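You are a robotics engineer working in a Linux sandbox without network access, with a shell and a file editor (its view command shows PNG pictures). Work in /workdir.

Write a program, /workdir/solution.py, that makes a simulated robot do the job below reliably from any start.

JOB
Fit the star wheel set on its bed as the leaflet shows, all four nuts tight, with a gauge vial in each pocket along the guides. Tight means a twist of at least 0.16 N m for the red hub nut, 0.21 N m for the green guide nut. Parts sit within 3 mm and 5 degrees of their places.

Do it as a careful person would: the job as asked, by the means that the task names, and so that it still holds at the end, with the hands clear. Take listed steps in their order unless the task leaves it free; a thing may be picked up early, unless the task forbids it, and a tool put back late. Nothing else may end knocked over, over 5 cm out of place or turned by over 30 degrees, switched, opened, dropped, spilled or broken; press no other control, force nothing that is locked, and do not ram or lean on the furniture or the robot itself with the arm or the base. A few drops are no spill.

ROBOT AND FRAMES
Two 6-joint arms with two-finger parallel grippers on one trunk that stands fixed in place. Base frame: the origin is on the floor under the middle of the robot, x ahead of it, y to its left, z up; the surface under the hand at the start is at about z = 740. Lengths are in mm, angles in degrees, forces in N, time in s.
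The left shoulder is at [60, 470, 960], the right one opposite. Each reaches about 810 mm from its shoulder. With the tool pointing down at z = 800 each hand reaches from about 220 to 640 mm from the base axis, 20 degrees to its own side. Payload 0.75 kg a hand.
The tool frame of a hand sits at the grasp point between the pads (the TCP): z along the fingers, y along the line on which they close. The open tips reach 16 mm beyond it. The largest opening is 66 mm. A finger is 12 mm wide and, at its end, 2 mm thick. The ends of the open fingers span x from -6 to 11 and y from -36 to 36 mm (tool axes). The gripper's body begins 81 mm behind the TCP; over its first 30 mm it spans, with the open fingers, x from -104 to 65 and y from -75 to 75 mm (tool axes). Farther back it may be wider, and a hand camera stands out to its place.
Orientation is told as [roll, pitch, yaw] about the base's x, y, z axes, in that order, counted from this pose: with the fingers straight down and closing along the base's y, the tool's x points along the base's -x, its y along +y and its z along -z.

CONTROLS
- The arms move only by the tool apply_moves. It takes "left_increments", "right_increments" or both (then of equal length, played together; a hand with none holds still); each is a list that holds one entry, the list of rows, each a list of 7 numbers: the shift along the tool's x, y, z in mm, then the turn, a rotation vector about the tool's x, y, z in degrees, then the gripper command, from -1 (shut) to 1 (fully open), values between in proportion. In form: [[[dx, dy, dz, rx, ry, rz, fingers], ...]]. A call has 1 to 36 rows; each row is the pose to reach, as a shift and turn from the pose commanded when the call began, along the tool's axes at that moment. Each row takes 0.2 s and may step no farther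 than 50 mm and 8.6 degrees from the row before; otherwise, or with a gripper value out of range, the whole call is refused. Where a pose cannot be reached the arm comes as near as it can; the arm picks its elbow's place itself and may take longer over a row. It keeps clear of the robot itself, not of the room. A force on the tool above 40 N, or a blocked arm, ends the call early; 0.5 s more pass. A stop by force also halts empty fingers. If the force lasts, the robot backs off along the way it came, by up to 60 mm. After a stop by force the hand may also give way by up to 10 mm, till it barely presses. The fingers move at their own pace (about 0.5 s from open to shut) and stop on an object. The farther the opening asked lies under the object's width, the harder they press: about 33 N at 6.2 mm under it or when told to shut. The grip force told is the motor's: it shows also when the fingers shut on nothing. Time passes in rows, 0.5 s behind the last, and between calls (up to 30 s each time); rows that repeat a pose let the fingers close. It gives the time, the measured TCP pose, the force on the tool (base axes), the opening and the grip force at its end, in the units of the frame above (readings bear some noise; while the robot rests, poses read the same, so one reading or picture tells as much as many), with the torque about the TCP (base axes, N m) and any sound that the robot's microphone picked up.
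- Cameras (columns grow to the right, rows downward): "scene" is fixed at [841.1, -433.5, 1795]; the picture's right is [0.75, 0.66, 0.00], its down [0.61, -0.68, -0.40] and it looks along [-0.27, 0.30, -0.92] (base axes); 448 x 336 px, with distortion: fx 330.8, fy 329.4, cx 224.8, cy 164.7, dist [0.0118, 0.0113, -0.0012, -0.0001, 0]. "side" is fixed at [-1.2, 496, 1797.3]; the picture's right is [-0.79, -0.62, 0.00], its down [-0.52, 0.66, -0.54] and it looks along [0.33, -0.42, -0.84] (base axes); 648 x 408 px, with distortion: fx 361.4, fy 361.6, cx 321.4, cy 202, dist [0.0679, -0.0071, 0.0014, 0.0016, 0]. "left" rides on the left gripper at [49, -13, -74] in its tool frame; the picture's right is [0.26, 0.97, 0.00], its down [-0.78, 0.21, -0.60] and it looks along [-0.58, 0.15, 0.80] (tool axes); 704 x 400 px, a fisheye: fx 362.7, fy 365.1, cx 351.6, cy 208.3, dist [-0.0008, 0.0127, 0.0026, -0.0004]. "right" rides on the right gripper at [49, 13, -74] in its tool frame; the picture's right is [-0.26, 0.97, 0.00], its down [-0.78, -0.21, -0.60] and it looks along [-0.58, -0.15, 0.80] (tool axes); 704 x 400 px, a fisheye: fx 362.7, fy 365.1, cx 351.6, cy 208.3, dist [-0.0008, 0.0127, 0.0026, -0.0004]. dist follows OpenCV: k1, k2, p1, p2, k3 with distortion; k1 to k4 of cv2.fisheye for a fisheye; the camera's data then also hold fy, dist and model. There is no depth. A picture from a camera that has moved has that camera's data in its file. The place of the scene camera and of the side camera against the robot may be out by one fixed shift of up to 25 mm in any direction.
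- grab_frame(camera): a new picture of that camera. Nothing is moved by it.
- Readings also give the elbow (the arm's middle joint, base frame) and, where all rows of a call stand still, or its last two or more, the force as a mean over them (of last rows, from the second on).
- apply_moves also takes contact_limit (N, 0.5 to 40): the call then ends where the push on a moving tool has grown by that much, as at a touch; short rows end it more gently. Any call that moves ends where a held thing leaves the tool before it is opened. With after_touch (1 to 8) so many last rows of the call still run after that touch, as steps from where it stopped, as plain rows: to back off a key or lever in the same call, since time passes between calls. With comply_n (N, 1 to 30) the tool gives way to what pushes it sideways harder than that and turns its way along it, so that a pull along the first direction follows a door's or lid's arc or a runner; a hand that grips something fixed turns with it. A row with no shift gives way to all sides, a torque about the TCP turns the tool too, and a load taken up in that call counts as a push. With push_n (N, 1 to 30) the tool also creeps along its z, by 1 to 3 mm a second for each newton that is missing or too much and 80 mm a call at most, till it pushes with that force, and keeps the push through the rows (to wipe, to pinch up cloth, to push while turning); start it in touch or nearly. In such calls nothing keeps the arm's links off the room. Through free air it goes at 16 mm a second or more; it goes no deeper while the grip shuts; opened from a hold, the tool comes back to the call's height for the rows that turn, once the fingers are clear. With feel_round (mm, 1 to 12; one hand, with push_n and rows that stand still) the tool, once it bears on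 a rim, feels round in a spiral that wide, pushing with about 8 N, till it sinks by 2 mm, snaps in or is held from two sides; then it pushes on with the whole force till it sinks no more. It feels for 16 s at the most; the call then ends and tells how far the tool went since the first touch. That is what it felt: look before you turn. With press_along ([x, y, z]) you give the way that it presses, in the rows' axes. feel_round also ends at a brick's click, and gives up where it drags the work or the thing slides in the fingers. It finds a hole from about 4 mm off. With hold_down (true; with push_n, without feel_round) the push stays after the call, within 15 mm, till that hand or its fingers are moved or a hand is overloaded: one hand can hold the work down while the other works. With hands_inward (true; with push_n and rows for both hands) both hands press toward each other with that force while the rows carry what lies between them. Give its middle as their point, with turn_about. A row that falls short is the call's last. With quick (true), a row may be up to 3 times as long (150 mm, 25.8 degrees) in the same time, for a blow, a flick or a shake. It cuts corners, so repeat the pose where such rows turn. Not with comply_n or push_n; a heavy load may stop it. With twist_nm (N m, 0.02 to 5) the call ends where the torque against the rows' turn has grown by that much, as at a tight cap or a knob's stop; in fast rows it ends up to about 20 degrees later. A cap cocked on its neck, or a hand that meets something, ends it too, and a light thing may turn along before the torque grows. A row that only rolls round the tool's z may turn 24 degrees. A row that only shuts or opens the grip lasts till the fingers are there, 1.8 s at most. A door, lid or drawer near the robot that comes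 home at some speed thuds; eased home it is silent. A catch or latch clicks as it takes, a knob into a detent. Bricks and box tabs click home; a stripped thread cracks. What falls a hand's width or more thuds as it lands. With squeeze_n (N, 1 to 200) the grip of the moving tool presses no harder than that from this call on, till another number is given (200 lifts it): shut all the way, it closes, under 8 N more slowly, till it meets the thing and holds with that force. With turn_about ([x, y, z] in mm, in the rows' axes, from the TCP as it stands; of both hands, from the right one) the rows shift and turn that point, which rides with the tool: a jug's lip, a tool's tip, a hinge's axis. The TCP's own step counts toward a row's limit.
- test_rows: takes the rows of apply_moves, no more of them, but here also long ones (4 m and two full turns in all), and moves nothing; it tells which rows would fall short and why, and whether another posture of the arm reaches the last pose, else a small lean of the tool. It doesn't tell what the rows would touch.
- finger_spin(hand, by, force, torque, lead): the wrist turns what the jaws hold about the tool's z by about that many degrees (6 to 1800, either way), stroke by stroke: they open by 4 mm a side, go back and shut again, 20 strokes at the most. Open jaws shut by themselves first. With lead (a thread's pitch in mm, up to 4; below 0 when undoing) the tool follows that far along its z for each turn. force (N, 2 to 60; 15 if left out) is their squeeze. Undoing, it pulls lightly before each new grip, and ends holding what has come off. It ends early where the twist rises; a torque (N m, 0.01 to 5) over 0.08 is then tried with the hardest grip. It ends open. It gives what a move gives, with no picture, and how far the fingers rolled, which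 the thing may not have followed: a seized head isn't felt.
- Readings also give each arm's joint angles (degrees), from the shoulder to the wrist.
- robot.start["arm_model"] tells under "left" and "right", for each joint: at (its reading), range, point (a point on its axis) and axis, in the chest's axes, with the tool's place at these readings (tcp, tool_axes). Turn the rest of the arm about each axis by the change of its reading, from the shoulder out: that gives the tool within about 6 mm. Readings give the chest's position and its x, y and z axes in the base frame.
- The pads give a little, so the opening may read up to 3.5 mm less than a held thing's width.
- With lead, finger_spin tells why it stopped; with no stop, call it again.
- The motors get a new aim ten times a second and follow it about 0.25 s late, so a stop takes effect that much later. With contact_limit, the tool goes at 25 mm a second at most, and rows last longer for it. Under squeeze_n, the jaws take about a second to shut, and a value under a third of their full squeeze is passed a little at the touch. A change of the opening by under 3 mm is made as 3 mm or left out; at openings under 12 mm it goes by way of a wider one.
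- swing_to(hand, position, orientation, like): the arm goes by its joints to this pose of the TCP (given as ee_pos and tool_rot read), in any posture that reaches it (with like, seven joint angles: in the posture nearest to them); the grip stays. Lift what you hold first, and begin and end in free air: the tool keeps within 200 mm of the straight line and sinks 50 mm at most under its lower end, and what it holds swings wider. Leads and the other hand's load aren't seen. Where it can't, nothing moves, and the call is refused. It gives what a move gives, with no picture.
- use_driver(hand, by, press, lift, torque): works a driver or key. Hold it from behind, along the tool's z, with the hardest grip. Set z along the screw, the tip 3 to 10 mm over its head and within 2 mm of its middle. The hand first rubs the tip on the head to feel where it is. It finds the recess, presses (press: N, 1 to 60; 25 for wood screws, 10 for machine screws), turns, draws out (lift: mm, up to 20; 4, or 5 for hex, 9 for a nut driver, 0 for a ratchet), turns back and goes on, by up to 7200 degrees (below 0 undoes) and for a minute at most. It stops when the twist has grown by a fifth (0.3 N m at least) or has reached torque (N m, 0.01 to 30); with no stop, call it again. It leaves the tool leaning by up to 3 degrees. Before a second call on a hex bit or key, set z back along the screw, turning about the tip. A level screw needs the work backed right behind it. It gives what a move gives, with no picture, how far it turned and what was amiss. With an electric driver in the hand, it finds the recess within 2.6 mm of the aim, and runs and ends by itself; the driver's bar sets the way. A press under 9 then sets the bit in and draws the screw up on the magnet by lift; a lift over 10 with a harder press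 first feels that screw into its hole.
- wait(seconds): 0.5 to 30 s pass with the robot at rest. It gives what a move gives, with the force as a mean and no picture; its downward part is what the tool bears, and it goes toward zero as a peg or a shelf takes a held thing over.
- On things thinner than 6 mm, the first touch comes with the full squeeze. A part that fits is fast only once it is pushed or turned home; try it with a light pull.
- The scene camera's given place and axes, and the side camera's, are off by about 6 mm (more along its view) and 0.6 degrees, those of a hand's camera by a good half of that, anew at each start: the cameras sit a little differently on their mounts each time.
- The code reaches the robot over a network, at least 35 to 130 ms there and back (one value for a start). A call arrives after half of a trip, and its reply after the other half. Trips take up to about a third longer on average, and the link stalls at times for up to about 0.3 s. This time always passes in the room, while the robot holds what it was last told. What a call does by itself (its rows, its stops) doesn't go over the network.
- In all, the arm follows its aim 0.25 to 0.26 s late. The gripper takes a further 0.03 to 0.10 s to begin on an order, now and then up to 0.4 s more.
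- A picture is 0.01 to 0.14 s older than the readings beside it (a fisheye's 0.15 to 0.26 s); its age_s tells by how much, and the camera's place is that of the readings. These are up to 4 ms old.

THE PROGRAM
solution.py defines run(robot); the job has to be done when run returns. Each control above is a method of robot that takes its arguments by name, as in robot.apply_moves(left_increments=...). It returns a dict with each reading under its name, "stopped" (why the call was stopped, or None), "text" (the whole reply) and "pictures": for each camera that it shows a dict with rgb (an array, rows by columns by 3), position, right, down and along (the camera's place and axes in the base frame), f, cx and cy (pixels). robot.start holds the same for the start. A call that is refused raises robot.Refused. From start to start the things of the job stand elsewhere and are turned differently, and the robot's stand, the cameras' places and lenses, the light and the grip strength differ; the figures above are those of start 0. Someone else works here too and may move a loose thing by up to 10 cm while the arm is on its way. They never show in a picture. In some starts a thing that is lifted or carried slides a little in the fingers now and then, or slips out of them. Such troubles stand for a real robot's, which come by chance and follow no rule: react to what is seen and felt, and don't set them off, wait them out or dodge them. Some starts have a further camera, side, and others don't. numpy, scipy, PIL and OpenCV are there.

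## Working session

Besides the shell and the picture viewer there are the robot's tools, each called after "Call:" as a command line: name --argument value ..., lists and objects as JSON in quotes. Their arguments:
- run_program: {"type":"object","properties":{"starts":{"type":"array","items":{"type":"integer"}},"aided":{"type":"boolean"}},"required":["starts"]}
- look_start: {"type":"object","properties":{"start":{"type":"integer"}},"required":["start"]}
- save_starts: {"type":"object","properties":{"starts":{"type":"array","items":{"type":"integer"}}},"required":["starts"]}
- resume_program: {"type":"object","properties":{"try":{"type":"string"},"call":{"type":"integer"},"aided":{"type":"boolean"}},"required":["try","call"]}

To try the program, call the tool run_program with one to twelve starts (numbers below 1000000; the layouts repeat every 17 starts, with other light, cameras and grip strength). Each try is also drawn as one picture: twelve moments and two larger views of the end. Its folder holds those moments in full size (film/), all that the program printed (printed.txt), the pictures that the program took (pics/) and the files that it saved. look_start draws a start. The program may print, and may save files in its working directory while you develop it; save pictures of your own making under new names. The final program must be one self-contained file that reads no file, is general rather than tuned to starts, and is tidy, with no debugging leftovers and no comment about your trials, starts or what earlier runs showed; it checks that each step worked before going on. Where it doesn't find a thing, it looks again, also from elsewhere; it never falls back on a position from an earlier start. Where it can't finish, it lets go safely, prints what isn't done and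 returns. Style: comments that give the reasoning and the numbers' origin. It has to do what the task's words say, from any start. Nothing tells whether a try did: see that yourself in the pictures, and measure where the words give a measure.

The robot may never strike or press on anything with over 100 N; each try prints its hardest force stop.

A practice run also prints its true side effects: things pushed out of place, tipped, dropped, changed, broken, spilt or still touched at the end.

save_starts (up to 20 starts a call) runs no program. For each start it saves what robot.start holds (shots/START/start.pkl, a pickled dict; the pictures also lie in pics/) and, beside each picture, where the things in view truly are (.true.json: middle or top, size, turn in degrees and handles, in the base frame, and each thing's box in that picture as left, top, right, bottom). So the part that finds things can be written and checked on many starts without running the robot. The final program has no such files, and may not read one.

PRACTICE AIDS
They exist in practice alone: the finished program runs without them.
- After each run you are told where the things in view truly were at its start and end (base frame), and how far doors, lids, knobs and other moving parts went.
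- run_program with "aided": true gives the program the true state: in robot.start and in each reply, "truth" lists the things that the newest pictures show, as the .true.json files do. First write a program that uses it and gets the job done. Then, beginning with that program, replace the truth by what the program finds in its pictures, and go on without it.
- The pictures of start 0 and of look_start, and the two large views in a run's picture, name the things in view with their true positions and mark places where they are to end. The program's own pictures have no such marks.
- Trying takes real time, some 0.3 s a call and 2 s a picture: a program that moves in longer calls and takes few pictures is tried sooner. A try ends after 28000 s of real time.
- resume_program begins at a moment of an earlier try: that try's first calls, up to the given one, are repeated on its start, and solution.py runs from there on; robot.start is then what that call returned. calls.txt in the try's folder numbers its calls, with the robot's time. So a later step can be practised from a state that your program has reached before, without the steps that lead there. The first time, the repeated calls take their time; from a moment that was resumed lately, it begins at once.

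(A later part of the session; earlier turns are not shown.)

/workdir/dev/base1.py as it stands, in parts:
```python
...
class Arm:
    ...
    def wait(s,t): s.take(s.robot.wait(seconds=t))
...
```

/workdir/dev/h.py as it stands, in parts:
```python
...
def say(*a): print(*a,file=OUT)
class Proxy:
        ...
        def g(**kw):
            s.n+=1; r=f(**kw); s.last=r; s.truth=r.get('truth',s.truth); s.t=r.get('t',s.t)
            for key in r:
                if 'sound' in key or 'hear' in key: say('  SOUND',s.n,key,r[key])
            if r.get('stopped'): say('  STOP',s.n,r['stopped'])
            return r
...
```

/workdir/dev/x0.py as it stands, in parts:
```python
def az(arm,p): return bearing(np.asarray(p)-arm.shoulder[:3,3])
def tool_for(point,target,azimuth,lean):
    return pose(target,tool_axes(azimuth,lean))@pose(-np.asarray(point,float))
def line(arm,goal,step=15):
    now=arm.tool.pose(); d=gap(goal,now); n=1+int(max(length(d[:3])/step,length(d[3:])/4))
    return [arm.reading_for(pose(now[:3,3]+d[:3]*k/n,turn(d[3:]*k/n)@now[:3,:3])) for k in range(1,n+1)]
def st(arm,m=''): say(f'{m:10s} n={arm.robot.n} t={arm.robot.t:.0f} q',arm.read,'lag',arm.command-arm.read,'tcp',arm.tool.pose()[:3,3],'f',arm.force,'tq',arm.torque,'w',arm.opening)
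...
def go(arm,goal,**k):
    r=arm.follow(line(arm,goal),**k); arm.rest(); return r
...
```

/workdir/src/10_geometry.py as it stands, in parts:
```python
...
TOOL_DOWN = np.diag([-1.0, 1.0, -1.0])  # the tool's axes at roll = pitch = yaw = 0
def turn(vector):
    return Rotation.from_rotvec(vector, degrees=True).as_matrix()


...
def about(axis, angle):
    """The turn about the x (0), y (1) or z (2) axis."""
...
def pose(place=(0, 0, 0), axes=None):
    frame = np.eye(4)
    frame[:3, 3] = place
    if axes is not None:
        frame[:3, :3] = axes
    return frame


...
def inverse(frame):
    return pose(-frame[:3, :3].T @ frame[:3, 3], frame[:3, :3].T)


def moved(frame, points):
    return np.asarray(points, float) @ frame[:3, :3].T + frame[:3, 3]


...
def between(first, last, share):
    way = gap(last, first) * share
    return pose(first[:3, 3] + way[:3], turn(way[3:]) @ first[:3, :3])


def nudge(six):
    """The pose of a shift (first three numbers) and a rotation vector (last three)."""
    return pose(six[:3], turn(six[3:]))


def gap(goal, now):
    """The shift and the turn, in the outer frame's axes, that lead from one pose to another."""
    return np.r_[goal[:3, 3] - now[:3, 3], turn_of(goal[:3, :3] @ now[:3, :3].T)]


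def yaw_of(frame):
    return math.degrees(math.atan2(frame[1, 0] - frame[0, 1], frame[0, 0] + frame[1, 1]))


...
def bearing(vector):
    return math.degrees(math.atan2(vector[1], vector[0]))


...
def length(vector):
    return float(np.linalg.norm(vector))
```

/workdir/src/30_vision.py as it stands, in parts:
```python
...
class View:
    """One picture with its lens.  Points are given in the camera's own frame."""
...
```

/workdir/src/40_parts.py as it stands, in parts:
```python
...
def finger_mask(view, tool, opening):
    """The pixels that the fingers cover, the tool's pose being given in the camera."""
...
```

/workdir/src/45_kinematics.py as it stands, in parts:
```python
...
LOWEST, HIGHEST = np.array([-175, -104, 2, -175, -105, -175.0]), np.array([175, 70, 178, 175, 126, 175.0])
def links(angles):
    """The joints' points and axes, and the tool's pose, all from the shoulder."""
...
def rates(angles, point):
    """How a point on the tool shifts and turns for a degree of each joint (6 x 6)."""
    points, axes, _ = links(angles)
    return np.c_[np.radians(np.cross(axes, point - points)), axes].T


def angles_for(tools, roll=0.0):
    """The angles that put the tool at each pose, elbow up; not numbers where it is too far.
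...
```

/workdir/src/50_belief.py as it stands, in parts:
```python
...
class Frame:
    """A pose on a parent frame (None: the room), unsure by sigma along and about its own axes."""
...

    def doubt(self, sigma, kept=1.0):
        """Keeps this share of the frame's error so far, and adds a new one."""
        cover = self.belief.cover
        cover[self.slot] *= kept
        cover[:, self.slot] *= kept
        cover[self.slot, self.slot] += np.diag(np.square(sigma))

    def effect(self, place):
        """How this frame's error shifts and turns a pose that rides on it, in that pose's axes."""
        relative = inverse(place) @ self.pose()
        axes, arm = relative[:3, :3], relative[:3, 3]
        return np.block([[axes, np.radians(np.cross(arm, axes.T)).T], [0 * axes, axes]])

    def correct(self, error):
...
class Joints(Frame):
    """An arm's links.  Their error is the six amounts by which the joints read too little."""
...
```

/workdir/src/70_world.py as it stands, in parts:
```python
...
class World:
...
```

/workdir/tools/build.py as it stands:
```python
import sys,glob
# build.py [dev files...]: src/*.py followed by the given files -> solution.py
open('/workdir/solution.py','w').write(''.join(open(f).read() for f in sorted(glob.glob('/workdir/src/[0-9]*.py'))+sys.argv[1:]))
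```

```bash
cd /workdir && python - <<'E'
p='src/50_belief.py'; s=open(p).read()
s=s.replace('''    def doubt(self, sigma, kept=1.0):
        """Keeps this share of the frame's error so far, and adds a new one."""
        cover = self.belief.cover
        cover[self.slot] *= kept
        cover[:, self.slot] *= kept
        cover[self.slot, self.slot] += np.diag(np.square(sigma))

    def effect(self, place):
        """How this frame's error shifts and turns a pose that rides on it, in that pose's axes."""
        relative = inverse(place) @ self.pose()
        axes, arm = relative[:3, :3], relative[:3, 3]
        return np.block([[axes, np.radians(np.cross(arm, axes.T)).T], [0 * axes, axes]])
''','''    def doubt(self, sigma, kept=1.0, pivot=np.eye(4)):
        """Keeps this share of the frame's error so far, and adds one about a pose on the frame."""
        cover, root = self.belief.cover, leverage(pivot) * sigma
        cover[self.slot] *= kept
        cover[:, self.slot] *= kept
        cover[self.slot, self.slot] += root @ root.T

    def effect(self, place):
        """How this frame's error shifts and turns a pose that rides on it, in that pose's axes."""
        return leverage(inverse(place) @ self.pose())
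''')
open(p,'w').write(s)
p='src/10_geometry.py'; s=open(p).read()
s=s.replace('''def yaw_of(frame):''','''def leverage(frame):
    """How small shifts and turns in a pose's own axes shift and turn the outer frame (6 x 6)."""
    axes, arm = frame[:3, :3], frame[:3, 3]
    return np.block([[axes, np.radians(np.cross(arm, axes.T)).T], [0 * axes, axes]])


def yaw_of(frame):''')
open(p,'w').write(s)
E
cat > src/60_arm.py <<'E'


# ---------------------------------------------------------------------------------------------
# Moving an arm.  Goals are joint readings, so that each joint's friction can be allowed for.
# ---------------------------------------------------------------------------------------------

OPEN = 66.0


class Trouble(Exception):
    """A step has not come off."""


class Arm:
    # Command less reading at which each joint comes to rest after turning up or down: friction,
    # and in the shoulder and the elbow the arm's weight.
    LAG_UP = np.array([0.14, -0.45, 0.1, 0.15, 0.1, 0.2])
    LAG_DOWN = np.array([-0.13, -2.85, -0.7, -0.18, -0.37, -0.2])
    # Between these lags no joint stirs; small corrections start from them so as not to overshoot.
    STILL_UP = np.array([0.09, -0.6, -0.15, 0.05, -0.05, 0.05])
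    STILL_DOWN = np.array([-0.09, -2.5, -0.45, -0.05, -0.2, -0.05])
    SLACK = np.array([0.01, 0.06, 0.04, 0.1, 0.05, 0.1])  # smaller turns aren't tried
    # What the offsets don't explain; it changes over about 20 degrees of joint travel.
    WANDER = np.array([0.6, 0.6, 0.6, 0.2, 0.2, 0.2])

    def __init__(self, robot, belief, side):
        self.robot, self.side = robot, side
        self.sign = 1 if side == "left" else -1
        self.signs = np.array([-1, 1, 1, -1, 1, -1]) if side == "left" else np.ones(6)
        self.shoulder = pose((60, 470 * self.sign, 960))
        self.base = Frame(belief, None, self.shoulder, (4, 4, 2, 0.4, 0.4, 0.2))
        self.joints = Joints(belief, self.base, (1.1, 0.5, 0.6, 3.2, 2, 3.5))
        self.tool = Frame(belief, self.joints, pose(), self.WANDER)
        self.take(robot.start)
        mount = inverse(self.shoulder @ links(self.read)[2]) @ View(robot.start["pictures"][side]).told
        self.camera = Frame(belief, self.tool, mount, (3.5, 3.5, 5, 0.35, 0.35, 0.35))
        self.command, self.grip = self.read, OPEN
        self.in_step = False  # whether self.command is what the robot counts rows from
        self.held = None

    @property
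    def read(self):
        return self.joints.read

    def take(self, reply):
        """Notes a reply's readings."""
        reading = {key[len(self.side) + 1:]: value for key, value in reply.items() if key.startswith(self.side + "_")}
        self.opening, self.force, self.torque = reading["width"], np.array(reading["wrist_force"]), np.array(reading["torque"])
        # The angles are told to a tenth of a degree, a millimetre at the hand; the pose is finer.
        angles = np.delete(reading["joint angles"], 2) * self.signs
        tool = links(angles)[2]
        told = inverse(self.shoulder) @ pose(reading["ee_pos"], Rotation.from_euler("xyz", reading["tool_rot"], degrees=True).as_matrix() @ TOOL_DOWN)
        angles = angles + np.linalg.lstsq(np.vstack([rates(angles, tool[:3, 3]), np.eye(6)]), np.r_[gap(told, tool), np.zeros(6)], rcond=None)[0]
        kept = math.exp(-np.abs(angles - self.read).max() / 20)
        self.tool.local = nudge(kept * gap(self.tool.local, pose()))
        self.tool.doubt(self.WANDER * math.sqrt(1 - kept ** 2), kept)
        self.joints.read = angles

    def tool_at(self, read):
        return self.joints.pose(read) @ self.tool.local

    def azimuth_to(self, point):
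        return bearing(point - self.shoulder[:3, 3])

    def reading_for(self, tools, roll=0.0):
        """The joint readings at which the tool truly has these poses."""
        return angles_for(inverse(self.base.pose()) @ tools @ inverse(self.tool.local), roll) - self.joints.offsets

    def solve(self, goal, seed, point=(0, 0, 0), looseness=(0.2, 1, 1, 1, 20)):
        """The readings near seed that bring the tool nearest to a pose.

        looseness tells what counts alike: shifts of a point of the tool sideways and upward, turns
        about the level and the upright axes, and the shoulder's turn.
        """
        sideways, upward, tilt, yaw, shoulder = looseness
        weights = 1 / np.array([sideways, sideways, upward, tilt, tilt, yaw])
        stay = 1 / np.array([20, shoulder, 20, 20, 20, 20])
        base = self.base.pose()
        goal, read = goal @ pose(point), seed.copy()
        for _ in range(12):
            now = self.tool_at(read) @ pose(point)
            slopes = np.kron(np.eye(2), base[:3, :3]) @ rates(read + self.joints.offsets, moved(inverse(base), now[:3, 3]))
            limits = np.clip(LOWEST - read, -10, -1e-6), np.clip(HIGHEST - self.LAG_UP - read, 0, 10)
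            step = lsq_linear(np.vstack([slopes * weights[:, None], np.diag(stay)]),
                              np.r_[gap(goal, now) * weights, (seed - read) * stay], limits, method="bvls").x
            read = read + step
            if np.abs(step).max() < 0.01:
                break
        return read

    def path(self, *goals, step=12.0):
        """Readings along straight lines through these poses, or as near to them as the arm gets."""
        path = [self.read]
        for first, last in zip((self.tool.pose(), *goals), goals):
            way = gap(last, first)
            count = 1 + int(max(length(way[:3]) / step, length(way[3:]) / 5))
            for k in range(count):
                path.append(self.solve(between(first, last, (k + 1) / count), path[-1]))
        return path[1:]

    def commands(self, path, fine=False):
        """The commands that take the joints along a path of readings."""
        at, command = self.read, self.command
        up, down = self.LAG_UP, self.LAG_DOWN
        if fine:  # a joint that has stuck at some lag needs that lag again, and more
            lag = np.clip(command - at, down - 0.5, up + 0.5)
            up, down = np.maximum(self.STILL_UP, lag), np.minimum(self.STILL_DOWN, lag)
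        commands = []
        for goal in path:
            moving = np.abs(goal - at) > self.SLACK
            command = np.clip(np.where(moving, goal + np.where(goal > at, up, down), command), LOWEST + 0.05, HIGHEST - 0.05)
            at = np.where(moving, goal, at)
            commands.append(command)
        return commands

    def _note(self, reply):
        self.take(reply)
        self.in_step = not reply["stopped"] and "out of reach" not in reply["text"]
        if reply["stopped"]:
            raise Trouble(f"the {self.side} arm was stopped: {reply['stopped']}")

    def _swing(self, command):
        tool = self.shoulder @ links(command)[2]
        rot = Rotation.from_matrix(tool[:3, :3] @ TOOL_DOWN).as_euler("xyz", degrees=True)
        try:
            reply = self.robot.swing_to(hand=self.side, position=tool[:3, 3].tolist(), orientation=rot.tolist(),
                                        like=np.insert(command * self.signs, 2, 0).tolist())
        except self.robot.Refused as refusal:
            raise Trouble(f"the {self.side} arm cannot go there: {refusal}") from refusal
        self.command = command
        self._note(reply)

    def swing(self, goal):
        """Goes to these readings by the joints."""
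        self._swing(self.commands([goal])[0])

    def at_ease(self):
        """The command at which no joint is near to stirring."""
        return np.clip(self.read + (self.LAG_UP + self.LAG_DOWN) / 2, LOWEST + 0.05, HIGHEST - 0.05)

    def resume(self):
        """After a stop the robot counts rows from a pose of its own; this gives it a known one."""
        if not self.in_step:
            self._swing(self.at_ease())

    def play(self, commands, grips=None, **limits):
        """Runs through joint commands, one row each unless that would be too long a step."""
        self.resume()
        queue = list(zip(commands, grips or [self.grip] * len(commands)))
        while queue:
            back, rows, row = inverse(links(self.command)[2]), [], np.zeros(6)
            while queue and len(rows) < 36:
                command, self.grip = queue[0]
                # A row may step 50 mm and 8.6 degrees.
                for count in range(1, 100):
                    partway = self.command + (command - self.command) / count
                    step = gap(back @ links(partway)[2], pose()) - row
                    if length(step[:3]) < 40 and length(step[3:]) < 8.4 and np.abs(partway - self.command).max() < 18:
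                        break
                if count == 1:
                    queue.pop(0)
                self.command, row = partway, row + step
                rows.append([*row.tolist(), float(np.clip(2 * self.grip / OPEN - 1, -1, 1))])
            self._note(self.robot.apply_moves(**{self.side + "_increments": [rows]}, **limits))
            if queue:
                self.resume()

    def glide(self, *goals, step=12.0, fine=False):
        """Goes along straight lines through these poses."""
        self.resume()
        self.play(self.commands(self.path(*goals, step=step), fine))

    def trim(self, goal, point, within=0.4, tries=5):
        """Brings a point of the tool over its goal, sparing the shoulder, which moves in jerks."""
        for _ in range(tries):
            miss = moved(goal, point) - moved(self.tool.pose(), point)
            if length(miss[:2]) < within and abs(miss[2]) < 1.5:
                return
            self.resume()
            self.play(self.commands([self.solve(goal, self.read, point, (0.1, 1, 0.7, 0.3, 0.15))], fine=True))

    def set_grip(self, opening, **limits):
        self.resume()
        self.play([self.command] * 2, [opening] * 2, **limits)

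    def rest(self, seconds=0.5):
        self.take(self.robot.wait(seconds=seconds))

    def look(self):
        """A picture, taken once the arm has settled, since it is older than the readings."""
        self.rest()
        view = View(self.robot.grab_frame(camera=self.side)["pictures"][self.side])
        view.blind = finger_mask(view, inverse(self.camera.local), self.opening)
        return view
E
cat > dev/x8.py <<'E'
@guarded
def run(robot):
    W=World(Proxy(robot)); L,R=W.arms; rng=np.random.default_rng(1); pt=np.array([0,0,14.]); D=[]
    R.swing(R.reading_for(tool_for((0,0,0),(330,-440,980),0,10)))
    for p,lean,da in (((614,118,815),30,-10),((614,30,815),42,0),((690,30,825),62,0),((420,250,790),26,0)):
        for rep in range(5):
            P=np.array(p)+rng.uniform(-2,2,3); g=lambda dz,o=0:tool_for(pt,P+(0,0,dz)+o,az(L,p)+da,lean); a=az(L,p)
            e=lambda dz,o=0:np.round(about(2,-a)@(moved(L.tool.pose(),pt)-moved(g(dz,o),pt)),1).tolist()
            L.swing(L.reading_for(g(40)@pose((0,0,-40)))); L.glide(g(30),g(12)); log=[e(12)]
            o=np.r_[rng.normal(0,.8,2),0]
            for dz in (8,5,3): L.glide(g(dz,o),fine=True); log.append(e(dz,o))
            n=W.robot.n; L.trim(g(3,o),pt); log+=[W.robot.n-n,e(3,o)]
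            for dz in (0,-4,-10): L.glide(g(dz,o),fine=True,step=2); log.append(e(dz,o))
            say(lean,*log,'lag',L.command-L.read,'ang',gap(L.tool.pose(),g(0))[3:])
            L.glide(g(40))
E
python - <<'E'
s=open('/workdir/dev/x0.py').read()
a=s.index('def line'); b=s.index('def st(')
s=s[:a]+s[b:]
s=s[:s.index('def go(')]
open('/workdir/dev/x0.py','w').write(s)
E
python tools/build.py dev/h.py dev/x0.py dev/x8.py
```

```text
(no output)
```

Call:
run_program --starts '[0,1]'

```text
start 0: the program ran to its end; ended at 269 s after 246 calls; force stops 0; side effects: none; picture: runs/021_start0/film.png
truly, at the start (base frame, mm): shaft collar middle [287.0, -154.0, 746.0], turned 94.0 degrees; star wheel middle [683.0, -195.0, 751.0], turned -70.0 degrees; curved guide middle [414.0, 450.0, 745.0], turned -73.0 degrees; star wheel middle [649.0, -406.0, 751.0], turned 135.0 degrees; curved guide middle [684.0, 322.0, 745.0], turned -122.0 degrees; post spacer middle [333.0, -308.0, 746.0], turned -112.0 degrees; post spacer middle [429.0, -203.0, 746.0], turned -170.0 degrees; post spacer middle [556.0, -228.0, 746.0], turned -33.0 degrees; gauge vial middle [427.0, 144.0, 771.0], turned 156.0 degrees; gauge vial middle [460.0, 27.0, 771.0], turned 142.0 degrees; gauge vial middle [404.0, -92.0, 771.0], turned -32.0 degrees; gauge vial middle [460.0, -133.0, 771.0], turned 108.0 degrees; red hub nut middle [516.0, -287.0, 753.0], turned -178.0 degrees; green guide nut middle [465.0, 196.0, 753.0], turned -85.0 degrees; green guide nut middle [503.0, 301.0, 753.0], turned 154.0 degrees; green guide nut middle [407.0, 260.0, 753.0], turned 110.0 degrees
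truly, at the end (base frame, mm): shaft collar middle [287.0, -154.0, 746.0], turned 94.0 degrees; star wheel middle [683.0, -195.0, 751.0], turned -70.0 degrees; curved guide middle [414.0, 450.0, 745.0], turned -73.0 degrees; star wheel middle [649.0, -406.0, 751.0], turned 135.0 degrees; curved guide middle [684.0, 322.0, 745.0], turned -122.0 degrees; post spacer middle [333.0, -308.0, 746.0], turned -112.0 degrees; post spacer middle [429.0, -203.0, 746.0], turned -170.0 degrees; post spacer middle [556.0, -228.0, 746.0], turned -33.0 degrees; gauge vial middle [427.0, 144.0, 771.0], turned 156.0 degrees; gauge vial middle [460.0, 27.0, 771.0], turned 142.0 degrees; gauge vial middle [404.0, -92.0, 771.0], turned -32.0 degrees; gauge vial middle [460.0, -133.0, 771.0], turned 108.0 degrees; red hub nut middle [516.0, -287.0, 753.0], turned -178.0 degrees; green guide nut middle [465.0, 196.0, 753.0], turned -85.0 degrees; green guide nut middle [503.0, 301.0, 753.0], turned 154.0 degrees; green guide nut middle [407.0, 260.0, 753.0], turned 110.0 degrees

start 1: the program ran to its end; ended at 271 s after 247 calls; force stops 0; side effects: none; picture: runs/021_start1/film.png
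truly, at the start (base frame, mm): shaft collar middle [330.0, -290.0, 746.0], turned 137.0 degrees; star wheel middle [684.0, -182.0, 751.0], turned -77.0 degrees; curved guide middle [564.0, 340.0, 745.0], turned -103.0 degrees; star wheel middle [659.0, -345.0, 751.0], turned 87.0 degrees; curved guide middle [720.0, 317.0, 745.0], turned -89.0 degrees; post spacer middle [465.0, -166.0, 746.0], turned -22.0 degrees; post spacer middle [396.0, -176.0, 746.0], turned -40.0 degrees; post spacer middle [531.0, -227.0, 746.0], turned -9.0 degrees; gauge vial middle [443.0, 139.0, 771.0], turned -119.0 degrees; gauge vial middle [528.0, -161.0, 771.0], turned -26.0 degrees; gauge vial middle [459.0, -94.0, 771.0], turned 80.0 degrees; gauge vial middle [404.0, -380.0, 771.0], turned -99.0 degrees; red hub nut middle [466.0, 20.0, 753.0], turned 56.0 degrees; green guide nut middle [325.0, 211.0, 753.0], turned -92.0 degrees; green guide nut middle [356.0, -52.0, 753.0], turned -117.0 degrees; green guide nut middle [372.0, 361.0, 753.0], turned 166.0 degrees
truly, at the end (base frame, mm): shaft collar middle [330.0, -290.0, 746.0], turned 137.0 degrees; star wheel middle [684.0, -182.0, 751.0], turned -77.0 degrees; curved guide middle [564.0, 340.0, 745.0], turned -103.0 degrees; star wheel middle [659.0, -345.0, 751.0], turned 87.0 degrees; curved guide middle [720.0, 317.0, 745.0], turned -89.0 degrees; post spacer middle [465.0, -166.0, 746.0], turned -22.0 degrees; post spacer middle [396.0, -176.0, 746.0], turned -40.0 degrees; post spacer middle [531.0, -227.0, 746.0], turned -9.0 degrees; gauge vial middle [443.0, 139.0, 771.0], turned -119.0 degrees; gauge vial middle [528.0, -161.0, 771.0], turned -26.0 degrees; gauge vial middle [459.0, -94.0, 771.0], turned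 80.0 degrees; gauge vial middle [404.0, -380.0, 771.0], turned -99.0 degrees; red hub nut middle [466.0, 20.0, 753.0], turned 56.0 degrees; green guide nut middle [325.0, 211.0, 753.0], turned -92.0 degrees; green guide nut middle [356.0, -52.0, 753.0], turned -117.0 degrees; green guide nut middle [372.0, 361.0, 753.0], turned 166.0 degrees
```

```bash
cd /workdir && cat runs/021_start0/out.txt runs/021_start1/out.txt | sed 's/, /,/g'
```

```text
30 [-1.1,-1.4,-2.5] [0.1,-1.2,-0.7] [-0.5,0.7,0.3] [0.6,0.3,0.1] 5 [0.4,-0.4,-0.9] [0.6,0.8,1.8] [0.4,1.2,1.7] [-2.4,0.1,-4.3] lag [ 0.12 -0.58 -0.32 -0.46 -0.32  0.46] ang [0.4  0.44 0.08]
30 [-1.2,-0.5,-1.3] [0.0,-0.6,0.8] [-0.6,-0.2,-2.2] [-0.6,-0.1,-0.2] 5 [1.9,-0.2,1.5] [1.7,0.6,0.2] [0.4,-0.6,-1.0] [-2.7,0.9,-2.0] lag [ 0.06 -0.41 -0.38 -0.27 -0.17  0.1 ] ang [ 0.43  0.22 -0.04]
30 [-0.9,-1.8,-2.4] [-0.5,-2.2,0.3] [0.6,-0.6,1.3] [0.1,-0.2,-1.2] 0 [0.1,-0.2,-1.2] [-0.9,-0.2,-0.3] [-1.3,-0.4,-3.1] [1.3,-0.4,2.1] lag [ 0.1  -0.54  0.14  0.2  -0.63 -0.28] ang [-0.4  -0.18 -0.3 ]
30 [1.5,-0.7,-0.4] [-1.2,0.2,-3.3] [-0.4,-0.8,-0.4] [-0.3,-0.4,-1.9] 4 [0.1,-0.1,-0.4] [-0.8,-0.6,-1.7] [-0.2,-0.4,0.2] [-1.6,-0.4,-1.1] lag [ 0.09 -0.26 -0.82  0.23 -0.23 -0.17] ang [0.01 0.3  0.02]
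30 [-1.5,-2.3,-2.8] [0.3,0.3,0.0] [0.4,-0.7,1.7] [0.9,-0.4,1.0] 5 [0.6,-0.1,0.6] [-0.9,-0.0,-1.0] [-0.8,0.3,1.3] [-1.4,-0.7,-2.9] lag [ 0.15 -0.59 -0.18 -0.28 -0.76  0.09] ang [ 0.17  0.46 -0.1 ]
42 [-2.0,-0.8,-0.1] [-1.8,-0.3,-4.1] [0.0,-0.1,-0.8] [0.6,-0.2,0.5] 3 [0.3,0.1,0.9] [-0.0,-0.7,1.6] [-1.3,-0.2,-1.9] [-0.9,-0.1,-1.9] lag [ 0.11 -0.5  -0.67  0.33 -0.71 -0.25] ang [-0.11  0.32  0.04]
42 [-3.1,-1.0,-5.0] [-0.3,-0.8,-1.2] [-0.5,-0.7,-0.8] [1.1,0.8,2.3] 5 [0.9,0.2,1.7] [1.2,-0.1,1.8] [-0.6,-0.2,-1.1] [-1.4,0.6,-1.0] lag [-0.08 -0.42 -0.56 -0.42 -0.57  0.37] ang [0.44 0.18 0.01]
42 [-2.2,-1.4,-2.8] [-1.4,1.2,-3.1] [0.9,1.9,1.0] [-0.3,-1.0,-1.0] 3 [0.3,0.1,0.5] [-0.3,0.1,1.3] [-1.5,0.0,-3.3] [0.1,0.1,-0.7] lag [-0.1  -0.56 -0.51 -0.13 -0.38  0.12] ang [-0.26  0.19  0.45]
42 [-1.5,0.2,-2.9] [-0.9,0.7,-1.6] [-0.7,0.2,-1.4] [0.7,0.0,1.1] 5 [0.1,0.5,-0.3] [0.7,0.4,2.0] [0.1,-0.6,0.3] [-0.1,-0.1,-0.8] lag [ 0.11 -0.56  0.16 -0.04 -0.4   0.05] ang [-0.16 -0.1   0.11]
42 [-1.8,-1.0,-1.4] [-2.9,-0.2,-6.4] [-0.2,0.1,-0.7] [0.5,0.7,2.0] 5 [0.6,1.7,0.5] [-0.2,-0.1,0.4] [-0.3,-0.5,-0.5] [-0.7,-0.8,0.3] lag [ 0.16 -0.47 -0.19 -0.34 -0.69  0.29] ang [ 0.09  0.24 -0.12]
62 [0.5,-0.8,1.0] [1.9,0.2,3.4] [-0.7,1.2,-0.9] [-1.6,-0.5,-2.5] 5 [0.6,0.3,0.5] [-0.4,-1.1,-3.3] [-0.8,-0.7,-3.8] [0.6,1.7,1.2] lag [ 0.11 -0.59 -0.5  -0.19 -0.37  0.19] ang [-0.22 -0.34  0.15]
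62 [-0.3,0.9,-0.6] [0.9,1.2,0.9] [-0.4,-0.8,-1.6] [-0.5,-0.3,-0.9] 1 [0.0,-0.2,-0.8] [0.2,0.6,0.4] [0.5,0.4,1.7] [0.7,0.2,1.4] lag [-0.13 -0.52 -0.6  -1.26 -0.1   1.32] ang [-0.32 -0.48  0.14]
62 [-0.4,0.4,-2.0] [0.9,1.1,1.6] [0.1,0.4,0.3] [-0.7,-1.2,-0.7] 5 [-0.2,-0.1,-0.8] [0.5,1.1,1.5] [-0.6,-0.7,-1.6] [-0.5,-0.7,-1.2] lag [ 0.14 -0.58 -0.74 -0.54 -0.4   0.47] ang [ 0.03 -0.1  -0.09]
62 [-1.3,0.4,-1.6] [-0.1,0.3,-1.9] [-0.9,-0.4,-1.0] [-1.4,-1.0,-2.2] 5 [-1.0,-0.9,-3.0] [0.2,1.6,2.1] [0.9,0.6,0.8] [-0.6,-0.0,-0.1] lag [-0.03 -0.42 -0.27 -2.65 -0.51  2.68] ang [0.23 0.16 0.16]
62 [1.4,1.2,4.6] [-0.1,0.9,1.0] [-1.1,-1.3,-3.5] [-0.4,-0.1,-1.4] 0 [-0.4,-0.1,-1.4] [-0.4,1.0,-0.5] [0.6,0.0,2.3] [0.5,-0.9,-0.9] lag [ 0.11 -0.4  -0.78  1.5  -0.05 -1.31] ang [-0.21  0.06 -0.14]
26 [-0.3,-0.8,2.9] [-1.6,-0.5,-1.7] [-1.2,0.5,-0.6] [1.4,0.6,0.8] 1 [0.3,0.2,-0.2] [-1.1,-0.6,-1.0] [-0.1,0.2,-0.8] [2.2,0.1,3.0] lag [ 0.18 -0.05  0.06 -1.02 -0.71  1.12] ang [-0.12 -0.39 -0.03]
26 [1.3,0.7,3.2] [0.2,0.2,-0.2] [-0.5,-0.8,-1.0] [-0.5,0.1,-0.2] 3 [0.0,-0.0,-0.5] [0.3,-0.4,2.5] [0.8,0.7,-0.8] [-0.1,0.8,0.5] lag [-0.11 -0.04 -0.05 -1.22 -0.18  1.3 ] ang [-0.27 -0.12  0.73]
26 [0.8,-0.6,3.0] [-2.2,-1.2,-2.1] [-0.2,-0.3,0.1] [0.0,0.1,-0.1] 0 [0.0,0.1,-0.1] [0.4,-0.1,0.0] [0.4,-0.4,-0.4] [0.8,-0.5,0.4] lag [-0.17 -0.24  0.09  1.59 -0.26 -1.71] ang [-0.17 -0.09 -0.13]
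26 [1.7,-2.2,2.4] [-0.8,-0.3,-0.0] [-0.2,0.3,-0.3] [0.2,-0.3,0.5] 0 [0.2,-0.3,0.5] [1.9,-0.6,0.9] [0.7,0.5,1.1] [-0.4,0.7,-0.9] lag [-0.21 -0.14  0.02  1.08 -0.46 -1.24] ang [ 0.12  0.23 -0.01]
26 [0.8,-2.1,2.5] [-0.1,0.7,0.1] [-0.0,0.5,0.0] [-1.1,0.4,-1.4] 5 [1.2,-0.1,1.5] [0.3,-0.5,1.6] [-1.3,-0.6,-1.5] [1.4,0.1,1.8] lag [-0.12 -0.14 -0.37  1.06 -0.37 -1.06] ang [-0.21 -0.21 -0.  ]
30 [0.2,-0.0,1.1] [0.4,-0.3,-0.6] [-0.5,0.1,-1.8] [-1.2,-1.0,-1.7] 3 [-0.3,-0.1,-0.5] [2.6,-1.3,4.0] [0.7,1.6,1.8] [-0.2,0.2,-0.6] lag [-0.12 -0.34 -0.36 -0.27 -0.16  0.44] ang [-0.18  0.19  0.37]
30 [-0.1,0.8,0.1] [-1.0,-1.1,-0.9] [-1.0,-0.2,-2.9] [-0.7,0.2,-0.9] 2 [0.4,-0.1,0.0] [0.2,-0.1,1.5] [0.1,0.5,0.1] [0.6,-0.7,1.5] lag [ 0.13 -0.34  0.02 -0.27 -0.34  0.16] ang [-0.2  -0.29 -0.13]
30 [-1.1,0.1,-2.8] [-0.7,0.3,-0.4] [0.4,-0.0,0.9] [1.7,0.1,2.8] 5 [0.5,0.0,1.2] [1.0,-0.1,3.6] [0.3,-0.0,-0.9] [-0.5,0.3,-0.3] lag [-0.12 -0.47 -0.08  0.1  -0.2  -0.27] ang [-0.02 -0.07 -0.05]
30 [-0.3,0.6,0.3] [-0.6,-0.5,-0.7] [-0.6,-0.4,-1.5] [1.2,-0.3,-0.1] 5 [0.4,0.7,-0.2] [0.4,-0.0,1.5] [0.1,0.2,0.1] [-0.3,0.3,-0.5] lag [-0.08 -0.49 -0.04 -0.39 -0.35  0.17] ang [ 0.45 -0.09 -0.02]
30 [-0.7,0.1,-0.7] [-0.1,-0.4,-0.7] [1.4,-0.2,3.1] [0.6,-0.2,0.1] 5 [1.2,-0.3,1.7] [-0.6,0.5,-1.3] [-0.3,0.7,-0.5] [-1.1,0.2,-0.7] lag [-0.12 -0.39 -0.64 -0.32 -0.32  0.15] ang [ 0.25  0.09 -0.03]
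42 [-2.3,1.1,-3.2] [-1.9,0.0,-3.8] [-0.5,-1.9,-0.2] [0.3,1.5,-1.0] 3 [0.2,0.1,-0.4] [-0.1,0.0,0.8] [0.0,-0.8,-0.4] [0.2,0.3,0.9] lag [ 0.12 -0.39 -0.63  0.14 -0.04 -0.31] ang [-0.06 -0.22 -0.12]
42 [-3.7,-0.1,-6.1] [-0.6,0.4,-1.3] [-0.6,0.3,0.4] [1.6,-0.1,1.7] 1 [-0.2,0.3,-0.6] [-0.4,0.4,-0.6] [-0.5,0.3,-0.3] [0.7,-0.7,1.9] lag [-0.12 -0.34 -0.1   0.02 -0.45  0.1 ] ang [-0.18 -0.38  0.07]
42 [-0.5,-0.3,0.1] [-2.1,0.4,-4.6] [-0.8,-0.8,-0.9] [0.8,-0.5,-0.6] 5 [-0.8,-0.4,-2.1] [0.8,-0.3,1.7] [-0.5,-0.0,-1.0] [-1.1,0.2,-2.0] lag [-0.14 -0.63 -0.37  0.9  -0.61 -1.01] ang [ 0.29  0.34 -0.14]
42 [-2.7,0.5,-3.8] [-0.9,0.4,-2.8] [0.9,0.4,1.0] [1.4,0.4,3.0] 5 [1.2,0.9,0.8] [0.3,-0.9,1.3] [-0.7,-0.8,-0.1] [0.1,-0.6,0.7] lag [ 0.21 -0.36 -0.51 -0.02 -0.41  0.04] ang [ 0.18 -0.2  -0.36]
42 [-1.9,0.6,-2.9] [-1.8,-1.2,-3.8] [0.8,-0.0,0.8] [1.1,0.5,2.0] 2 [-0.1,0.1,-0.9] [-0.5,-1.0,0.4] [-0.2,-0.5,-0.3] [0.9,-0.1,0.9] lag [ 0.08 -0.45  0.02  0.72 -0.22 -0.7 ] ang [-0.36  0.04  0.04]
62 [-1.3,-0.9,-2.4] [1.0,-0.6,0.4] [1.1,0.2,2.8] [-0.8,0.9,-2.0] 5 [-0.7,0.9,-2.7] [1.7,0.9,4.0] [-0.7,-0.2,-2.3] [-1.2,-0.6,-1.4] lag [ 0.14 -0.45 -0.76 -0.76 -0.47  0.67] ang [ 0.27  0.34 -0.02]
62 [-1.1,0.9,-3.1] [-0.2,0.7,-1.4] [-0.3,-0.3,-1.2] [-0.3,-1.1,-0.7] 5 [0.5,-0.3,0.6] [1.0,-0.1,3.4] [-0.2,0.2,-1.2] [-1.1,0.5,-1.2] lag [ 0.13 -0.37 -0.78 -1.4  -0.57  1.44] ang [0.28 0.35 0.13]
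62 [-0.5,-1.2,-2.9] [0.7,0.5,1.8] [0.0,-1.1,1.4] [-1.2,0.0,-3.6] 3 [0.2,0.0,-0.5] [0.5,-0.1,0.5] [0.0,-0.2,0.0] [-0.4,0.1,-1.2] lag [ 0.13 -0.61 -0.64  0.58 -0.18 -0.58] ang [-0.01  0.06 -0.08]
62 [-1.2,-0.2,-1.9] [-0.3,0.9,-0.5] [-1.6,-0.1,-4.7] [-0.6,-0.7,-1.5] 2 [0.2,0.1,-0.7] [1.0,1.2,2.6] [0.5,-0.4,0.8] [-1.2,-0.4,-2.8] lag [-0.1  -0.6  -0.71  1.14 -0.31 -1.32] ang [ 0.3   0.29 -0.14]
62 [-1.0,1.1,-2.5] [0.6,0.5,1.0] [0.3,0.2,0.7] [0.3,0.1,-0.6] 0 [0.3,0.1,-0.6] [-0.8,0.0,-3.0] [-0.5,0.5,-0.9] [-0.2,1.3,-0.6] lag [-0.12 -0.6  -0.65 -1.66 -0.38  1.59] ang [ 0.4  -0.23  0.07]
26 [0.6,-0.5,2.4] [-0.3,0.2,-0.1] [0.0,-0.8,-0.6] [0.8,0.6,1.4] 5 [0.1,0.1,-0.3] [0.1,0.1,0.8] [0.7,-0.2,0.1] [1.3,-0.2,1.0] lag [-0.17 -0.11  0.23  0.92 -0.5  -0.87] ang [-0.2  -0.11  0.14]
26 [0.2,-0.5,1.8] [2.3,-0.4,1.2] [-1.1,-0.3,-0.1] [-1.2,0.4,-0.6] 2 [-0.0,-0.2,-0.0] [1.9,1.0,0.9] [0.8,-0.6,0.7] [-0.7,1.1,-0.6] lag [ 0.05 -0.15  0.08 -1.46 -0.25  1.63] ang [ 0.22 -0.03  0.19]
26 [0.8,-1.0,3.2] [-1.6,1.2,-1.5] [-1.8,0.9,-1.1] [2.2,-0.0,1.3] 5 [2.3,0.3,3.3] [-0.5,0.3,1.2] [-1.2,-0.1,0.3] [0.8,0.2,0.5] lag [ 0.14 -0.02 -0.08 -0.71 -0.68  0.73] ang [-0.06 -0.12  0.04]
26 [1.7,-0.7,3.2] [-0.1,-0.4,0.0] [-2.2,0.2,-1.5] [-0.1,0.0,-0.7] 0 [-0.1,0.0,-0.7] [0.7,-0.1,0.5] [0.8,-0.1,0.4] [1.5,0.2,1.1] lag [-0.18 -0.1   0.   -0.01 -0.05 -0.07] ang [-0.07 -0.32 -0.06]
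26 [1.2,0.0,2.5] [0.8,1.2,0.3] [0.5,0.5,0.2] [-0.7,0.3,-0.5] 3 [0.2,0.0,-0.0] [1.9,-0.4,2.4] [1.2,-0.0,0.2] [-0.7,-1.1,-0.0] lag [-0.18 -0.03 -0.02  0.68 -0.12 -0.58] ang [-0.09  0.01 -0.03]
```

```bash
cd /workdir && cat > dev/x9.py <<'E'
@guarded
def run(robot):
    W=World(Proxy(robot)); L,R=W.arms; D=[]
    R.swing(R.reading_for(tool_for((0,0,0),(330,-440,980),0,10)))
    def log(tag): D.append((tag,L.command.copy(),L.read.copy(),L.force,L.torque,L.robot.t))
    for p,lean,da in (((612,30,880),42,12),):
        q0=L.reading_for(tool_for((0,0,0),p,az(L,p)+da,lean))
        for j in range(6):
            e=np.eye(6)[j]; h=(L.LAG_UP-L.LAG_DOWN)[j]/2
            L.swing(q0-3); L.swing(q0); L._swing(L.at_ease()); c=L.command.copy(); log('start'); r0=L.read.copy(); c0=c.copy()
            for sg in (1,-1):
                for k in range(8 if sg>0 else 11):
                    c=c+sg*e*max(h*.25,.05); t=L.robot.t; L._swing(c); log(f'ramp{j}'); say(j,'%.2f'%(c-c0)[j],L.read-r0,'%.2f'%(L.command-L.read)[j],'dt %.1f'%(L.robot.t-t))
    say(W.robot.last['text'])
    pickle.dump(D,open('d.pkl','wb'))
E
python tools/build.py dev/h.py dev/x0.py dev/x9.py
```

```text
(no output)
```

Call:
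run_program --starts '[0]'

```text
start 0: the program ran to its end; ended at 111 s after 133 calls; force stops 0; side effects: none; picture: runs/022_start0/film.png
truly, at the start (base frame, mm): shaft collar middle [287.0, -154.0, 746.0], turned 94.0 degrees; star wheel middle [683.0, -195.0, 751.0], turned -70.0 degrees; curved guide middle [414.0, 450.0, 745.0], turned -73.0 degrees; star wheel middle [649.0, -406.0, 751.0], turned 135.0 degrees; curved guide middle [684.0, 322.0, 745.0], turned -122.0 degrees; post spacer middle [333.0, -308.0, 746.0], turned -112.0 degrees; post spacer middle [429.0, -203.0, 746.0], turned -170.0 degrees; post spacer middle [556.0, -228.0, 746.0], turned -33.0 degrees; gauge vial middle [427.0, 144.0, 771.0], turned 156.0 degrees; gauge vial middle [460.0, 27.0, 771.0], turned 142.0 degrees; gauge vial middle [404.0, -92.0, 771.0], turned -32.0 degrees; gauge vial middle [460.0, -133.0, 771.0], turned 108.0 degrees; red hub nut middle [516.0, -287.0, 753.0], turned -178.0 degrees; green guide nut middle [465.0, 196.0, 753.0], turned -85.0 degrees; green guide nut middle [503.0, 301.0, 753.0], turned 154.0 degrees; green guide nut middle [407.0, 260.0, 753.0], turned 110.0 degrees
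truly, at the end (base frame, mm): shaft collar middle [287.0, -154.0, 746.0], turned 94.0 degrees; star wheel middle [683.0, -195.0, 751.0], turned -70.0 degrees; curved guide middle [414.0, 450.0, 745.0], turned -73.0 degrees; star wheel middle [649.0, -406.0, 751.0], turned 135.0 degrees; curved guide middle [684.0, 322.0, 745.0], turned -122.0 degrees; post spacer middle [333.0, -308.0, 746.0], turned -112.0 degrees; post spacer middle [429.0, -203.0, 746.0], turned -170.0 degrees; post spacer middle [556.0, -228.0, 746.0], turned -33.0 degrees; gauge vial middle [427.0, 144.0, 771.0], turned 156.0 degrees; gauge vial middle [460.0, 27.0, 771.0], turned 142.0 degrees; gauge vial middle [404.0, -92.0, 771.0], turned -32.0 degrees; gauge vial middle [460.0, -133.0, 771.0], turned 108.0 degrees; red hub nut middle [516.0, -287.0, 753.0], turned -178.0 degrees; green guide nut middle [465.0, 196.0, 753.0], turned -85.0 degrees; green guide nut middle [503.0, 301.0, 753.0], turned 154.0 degrees; green guide nut middle [407.0, 260.0, 753.0], turned 110.0 degrees
```

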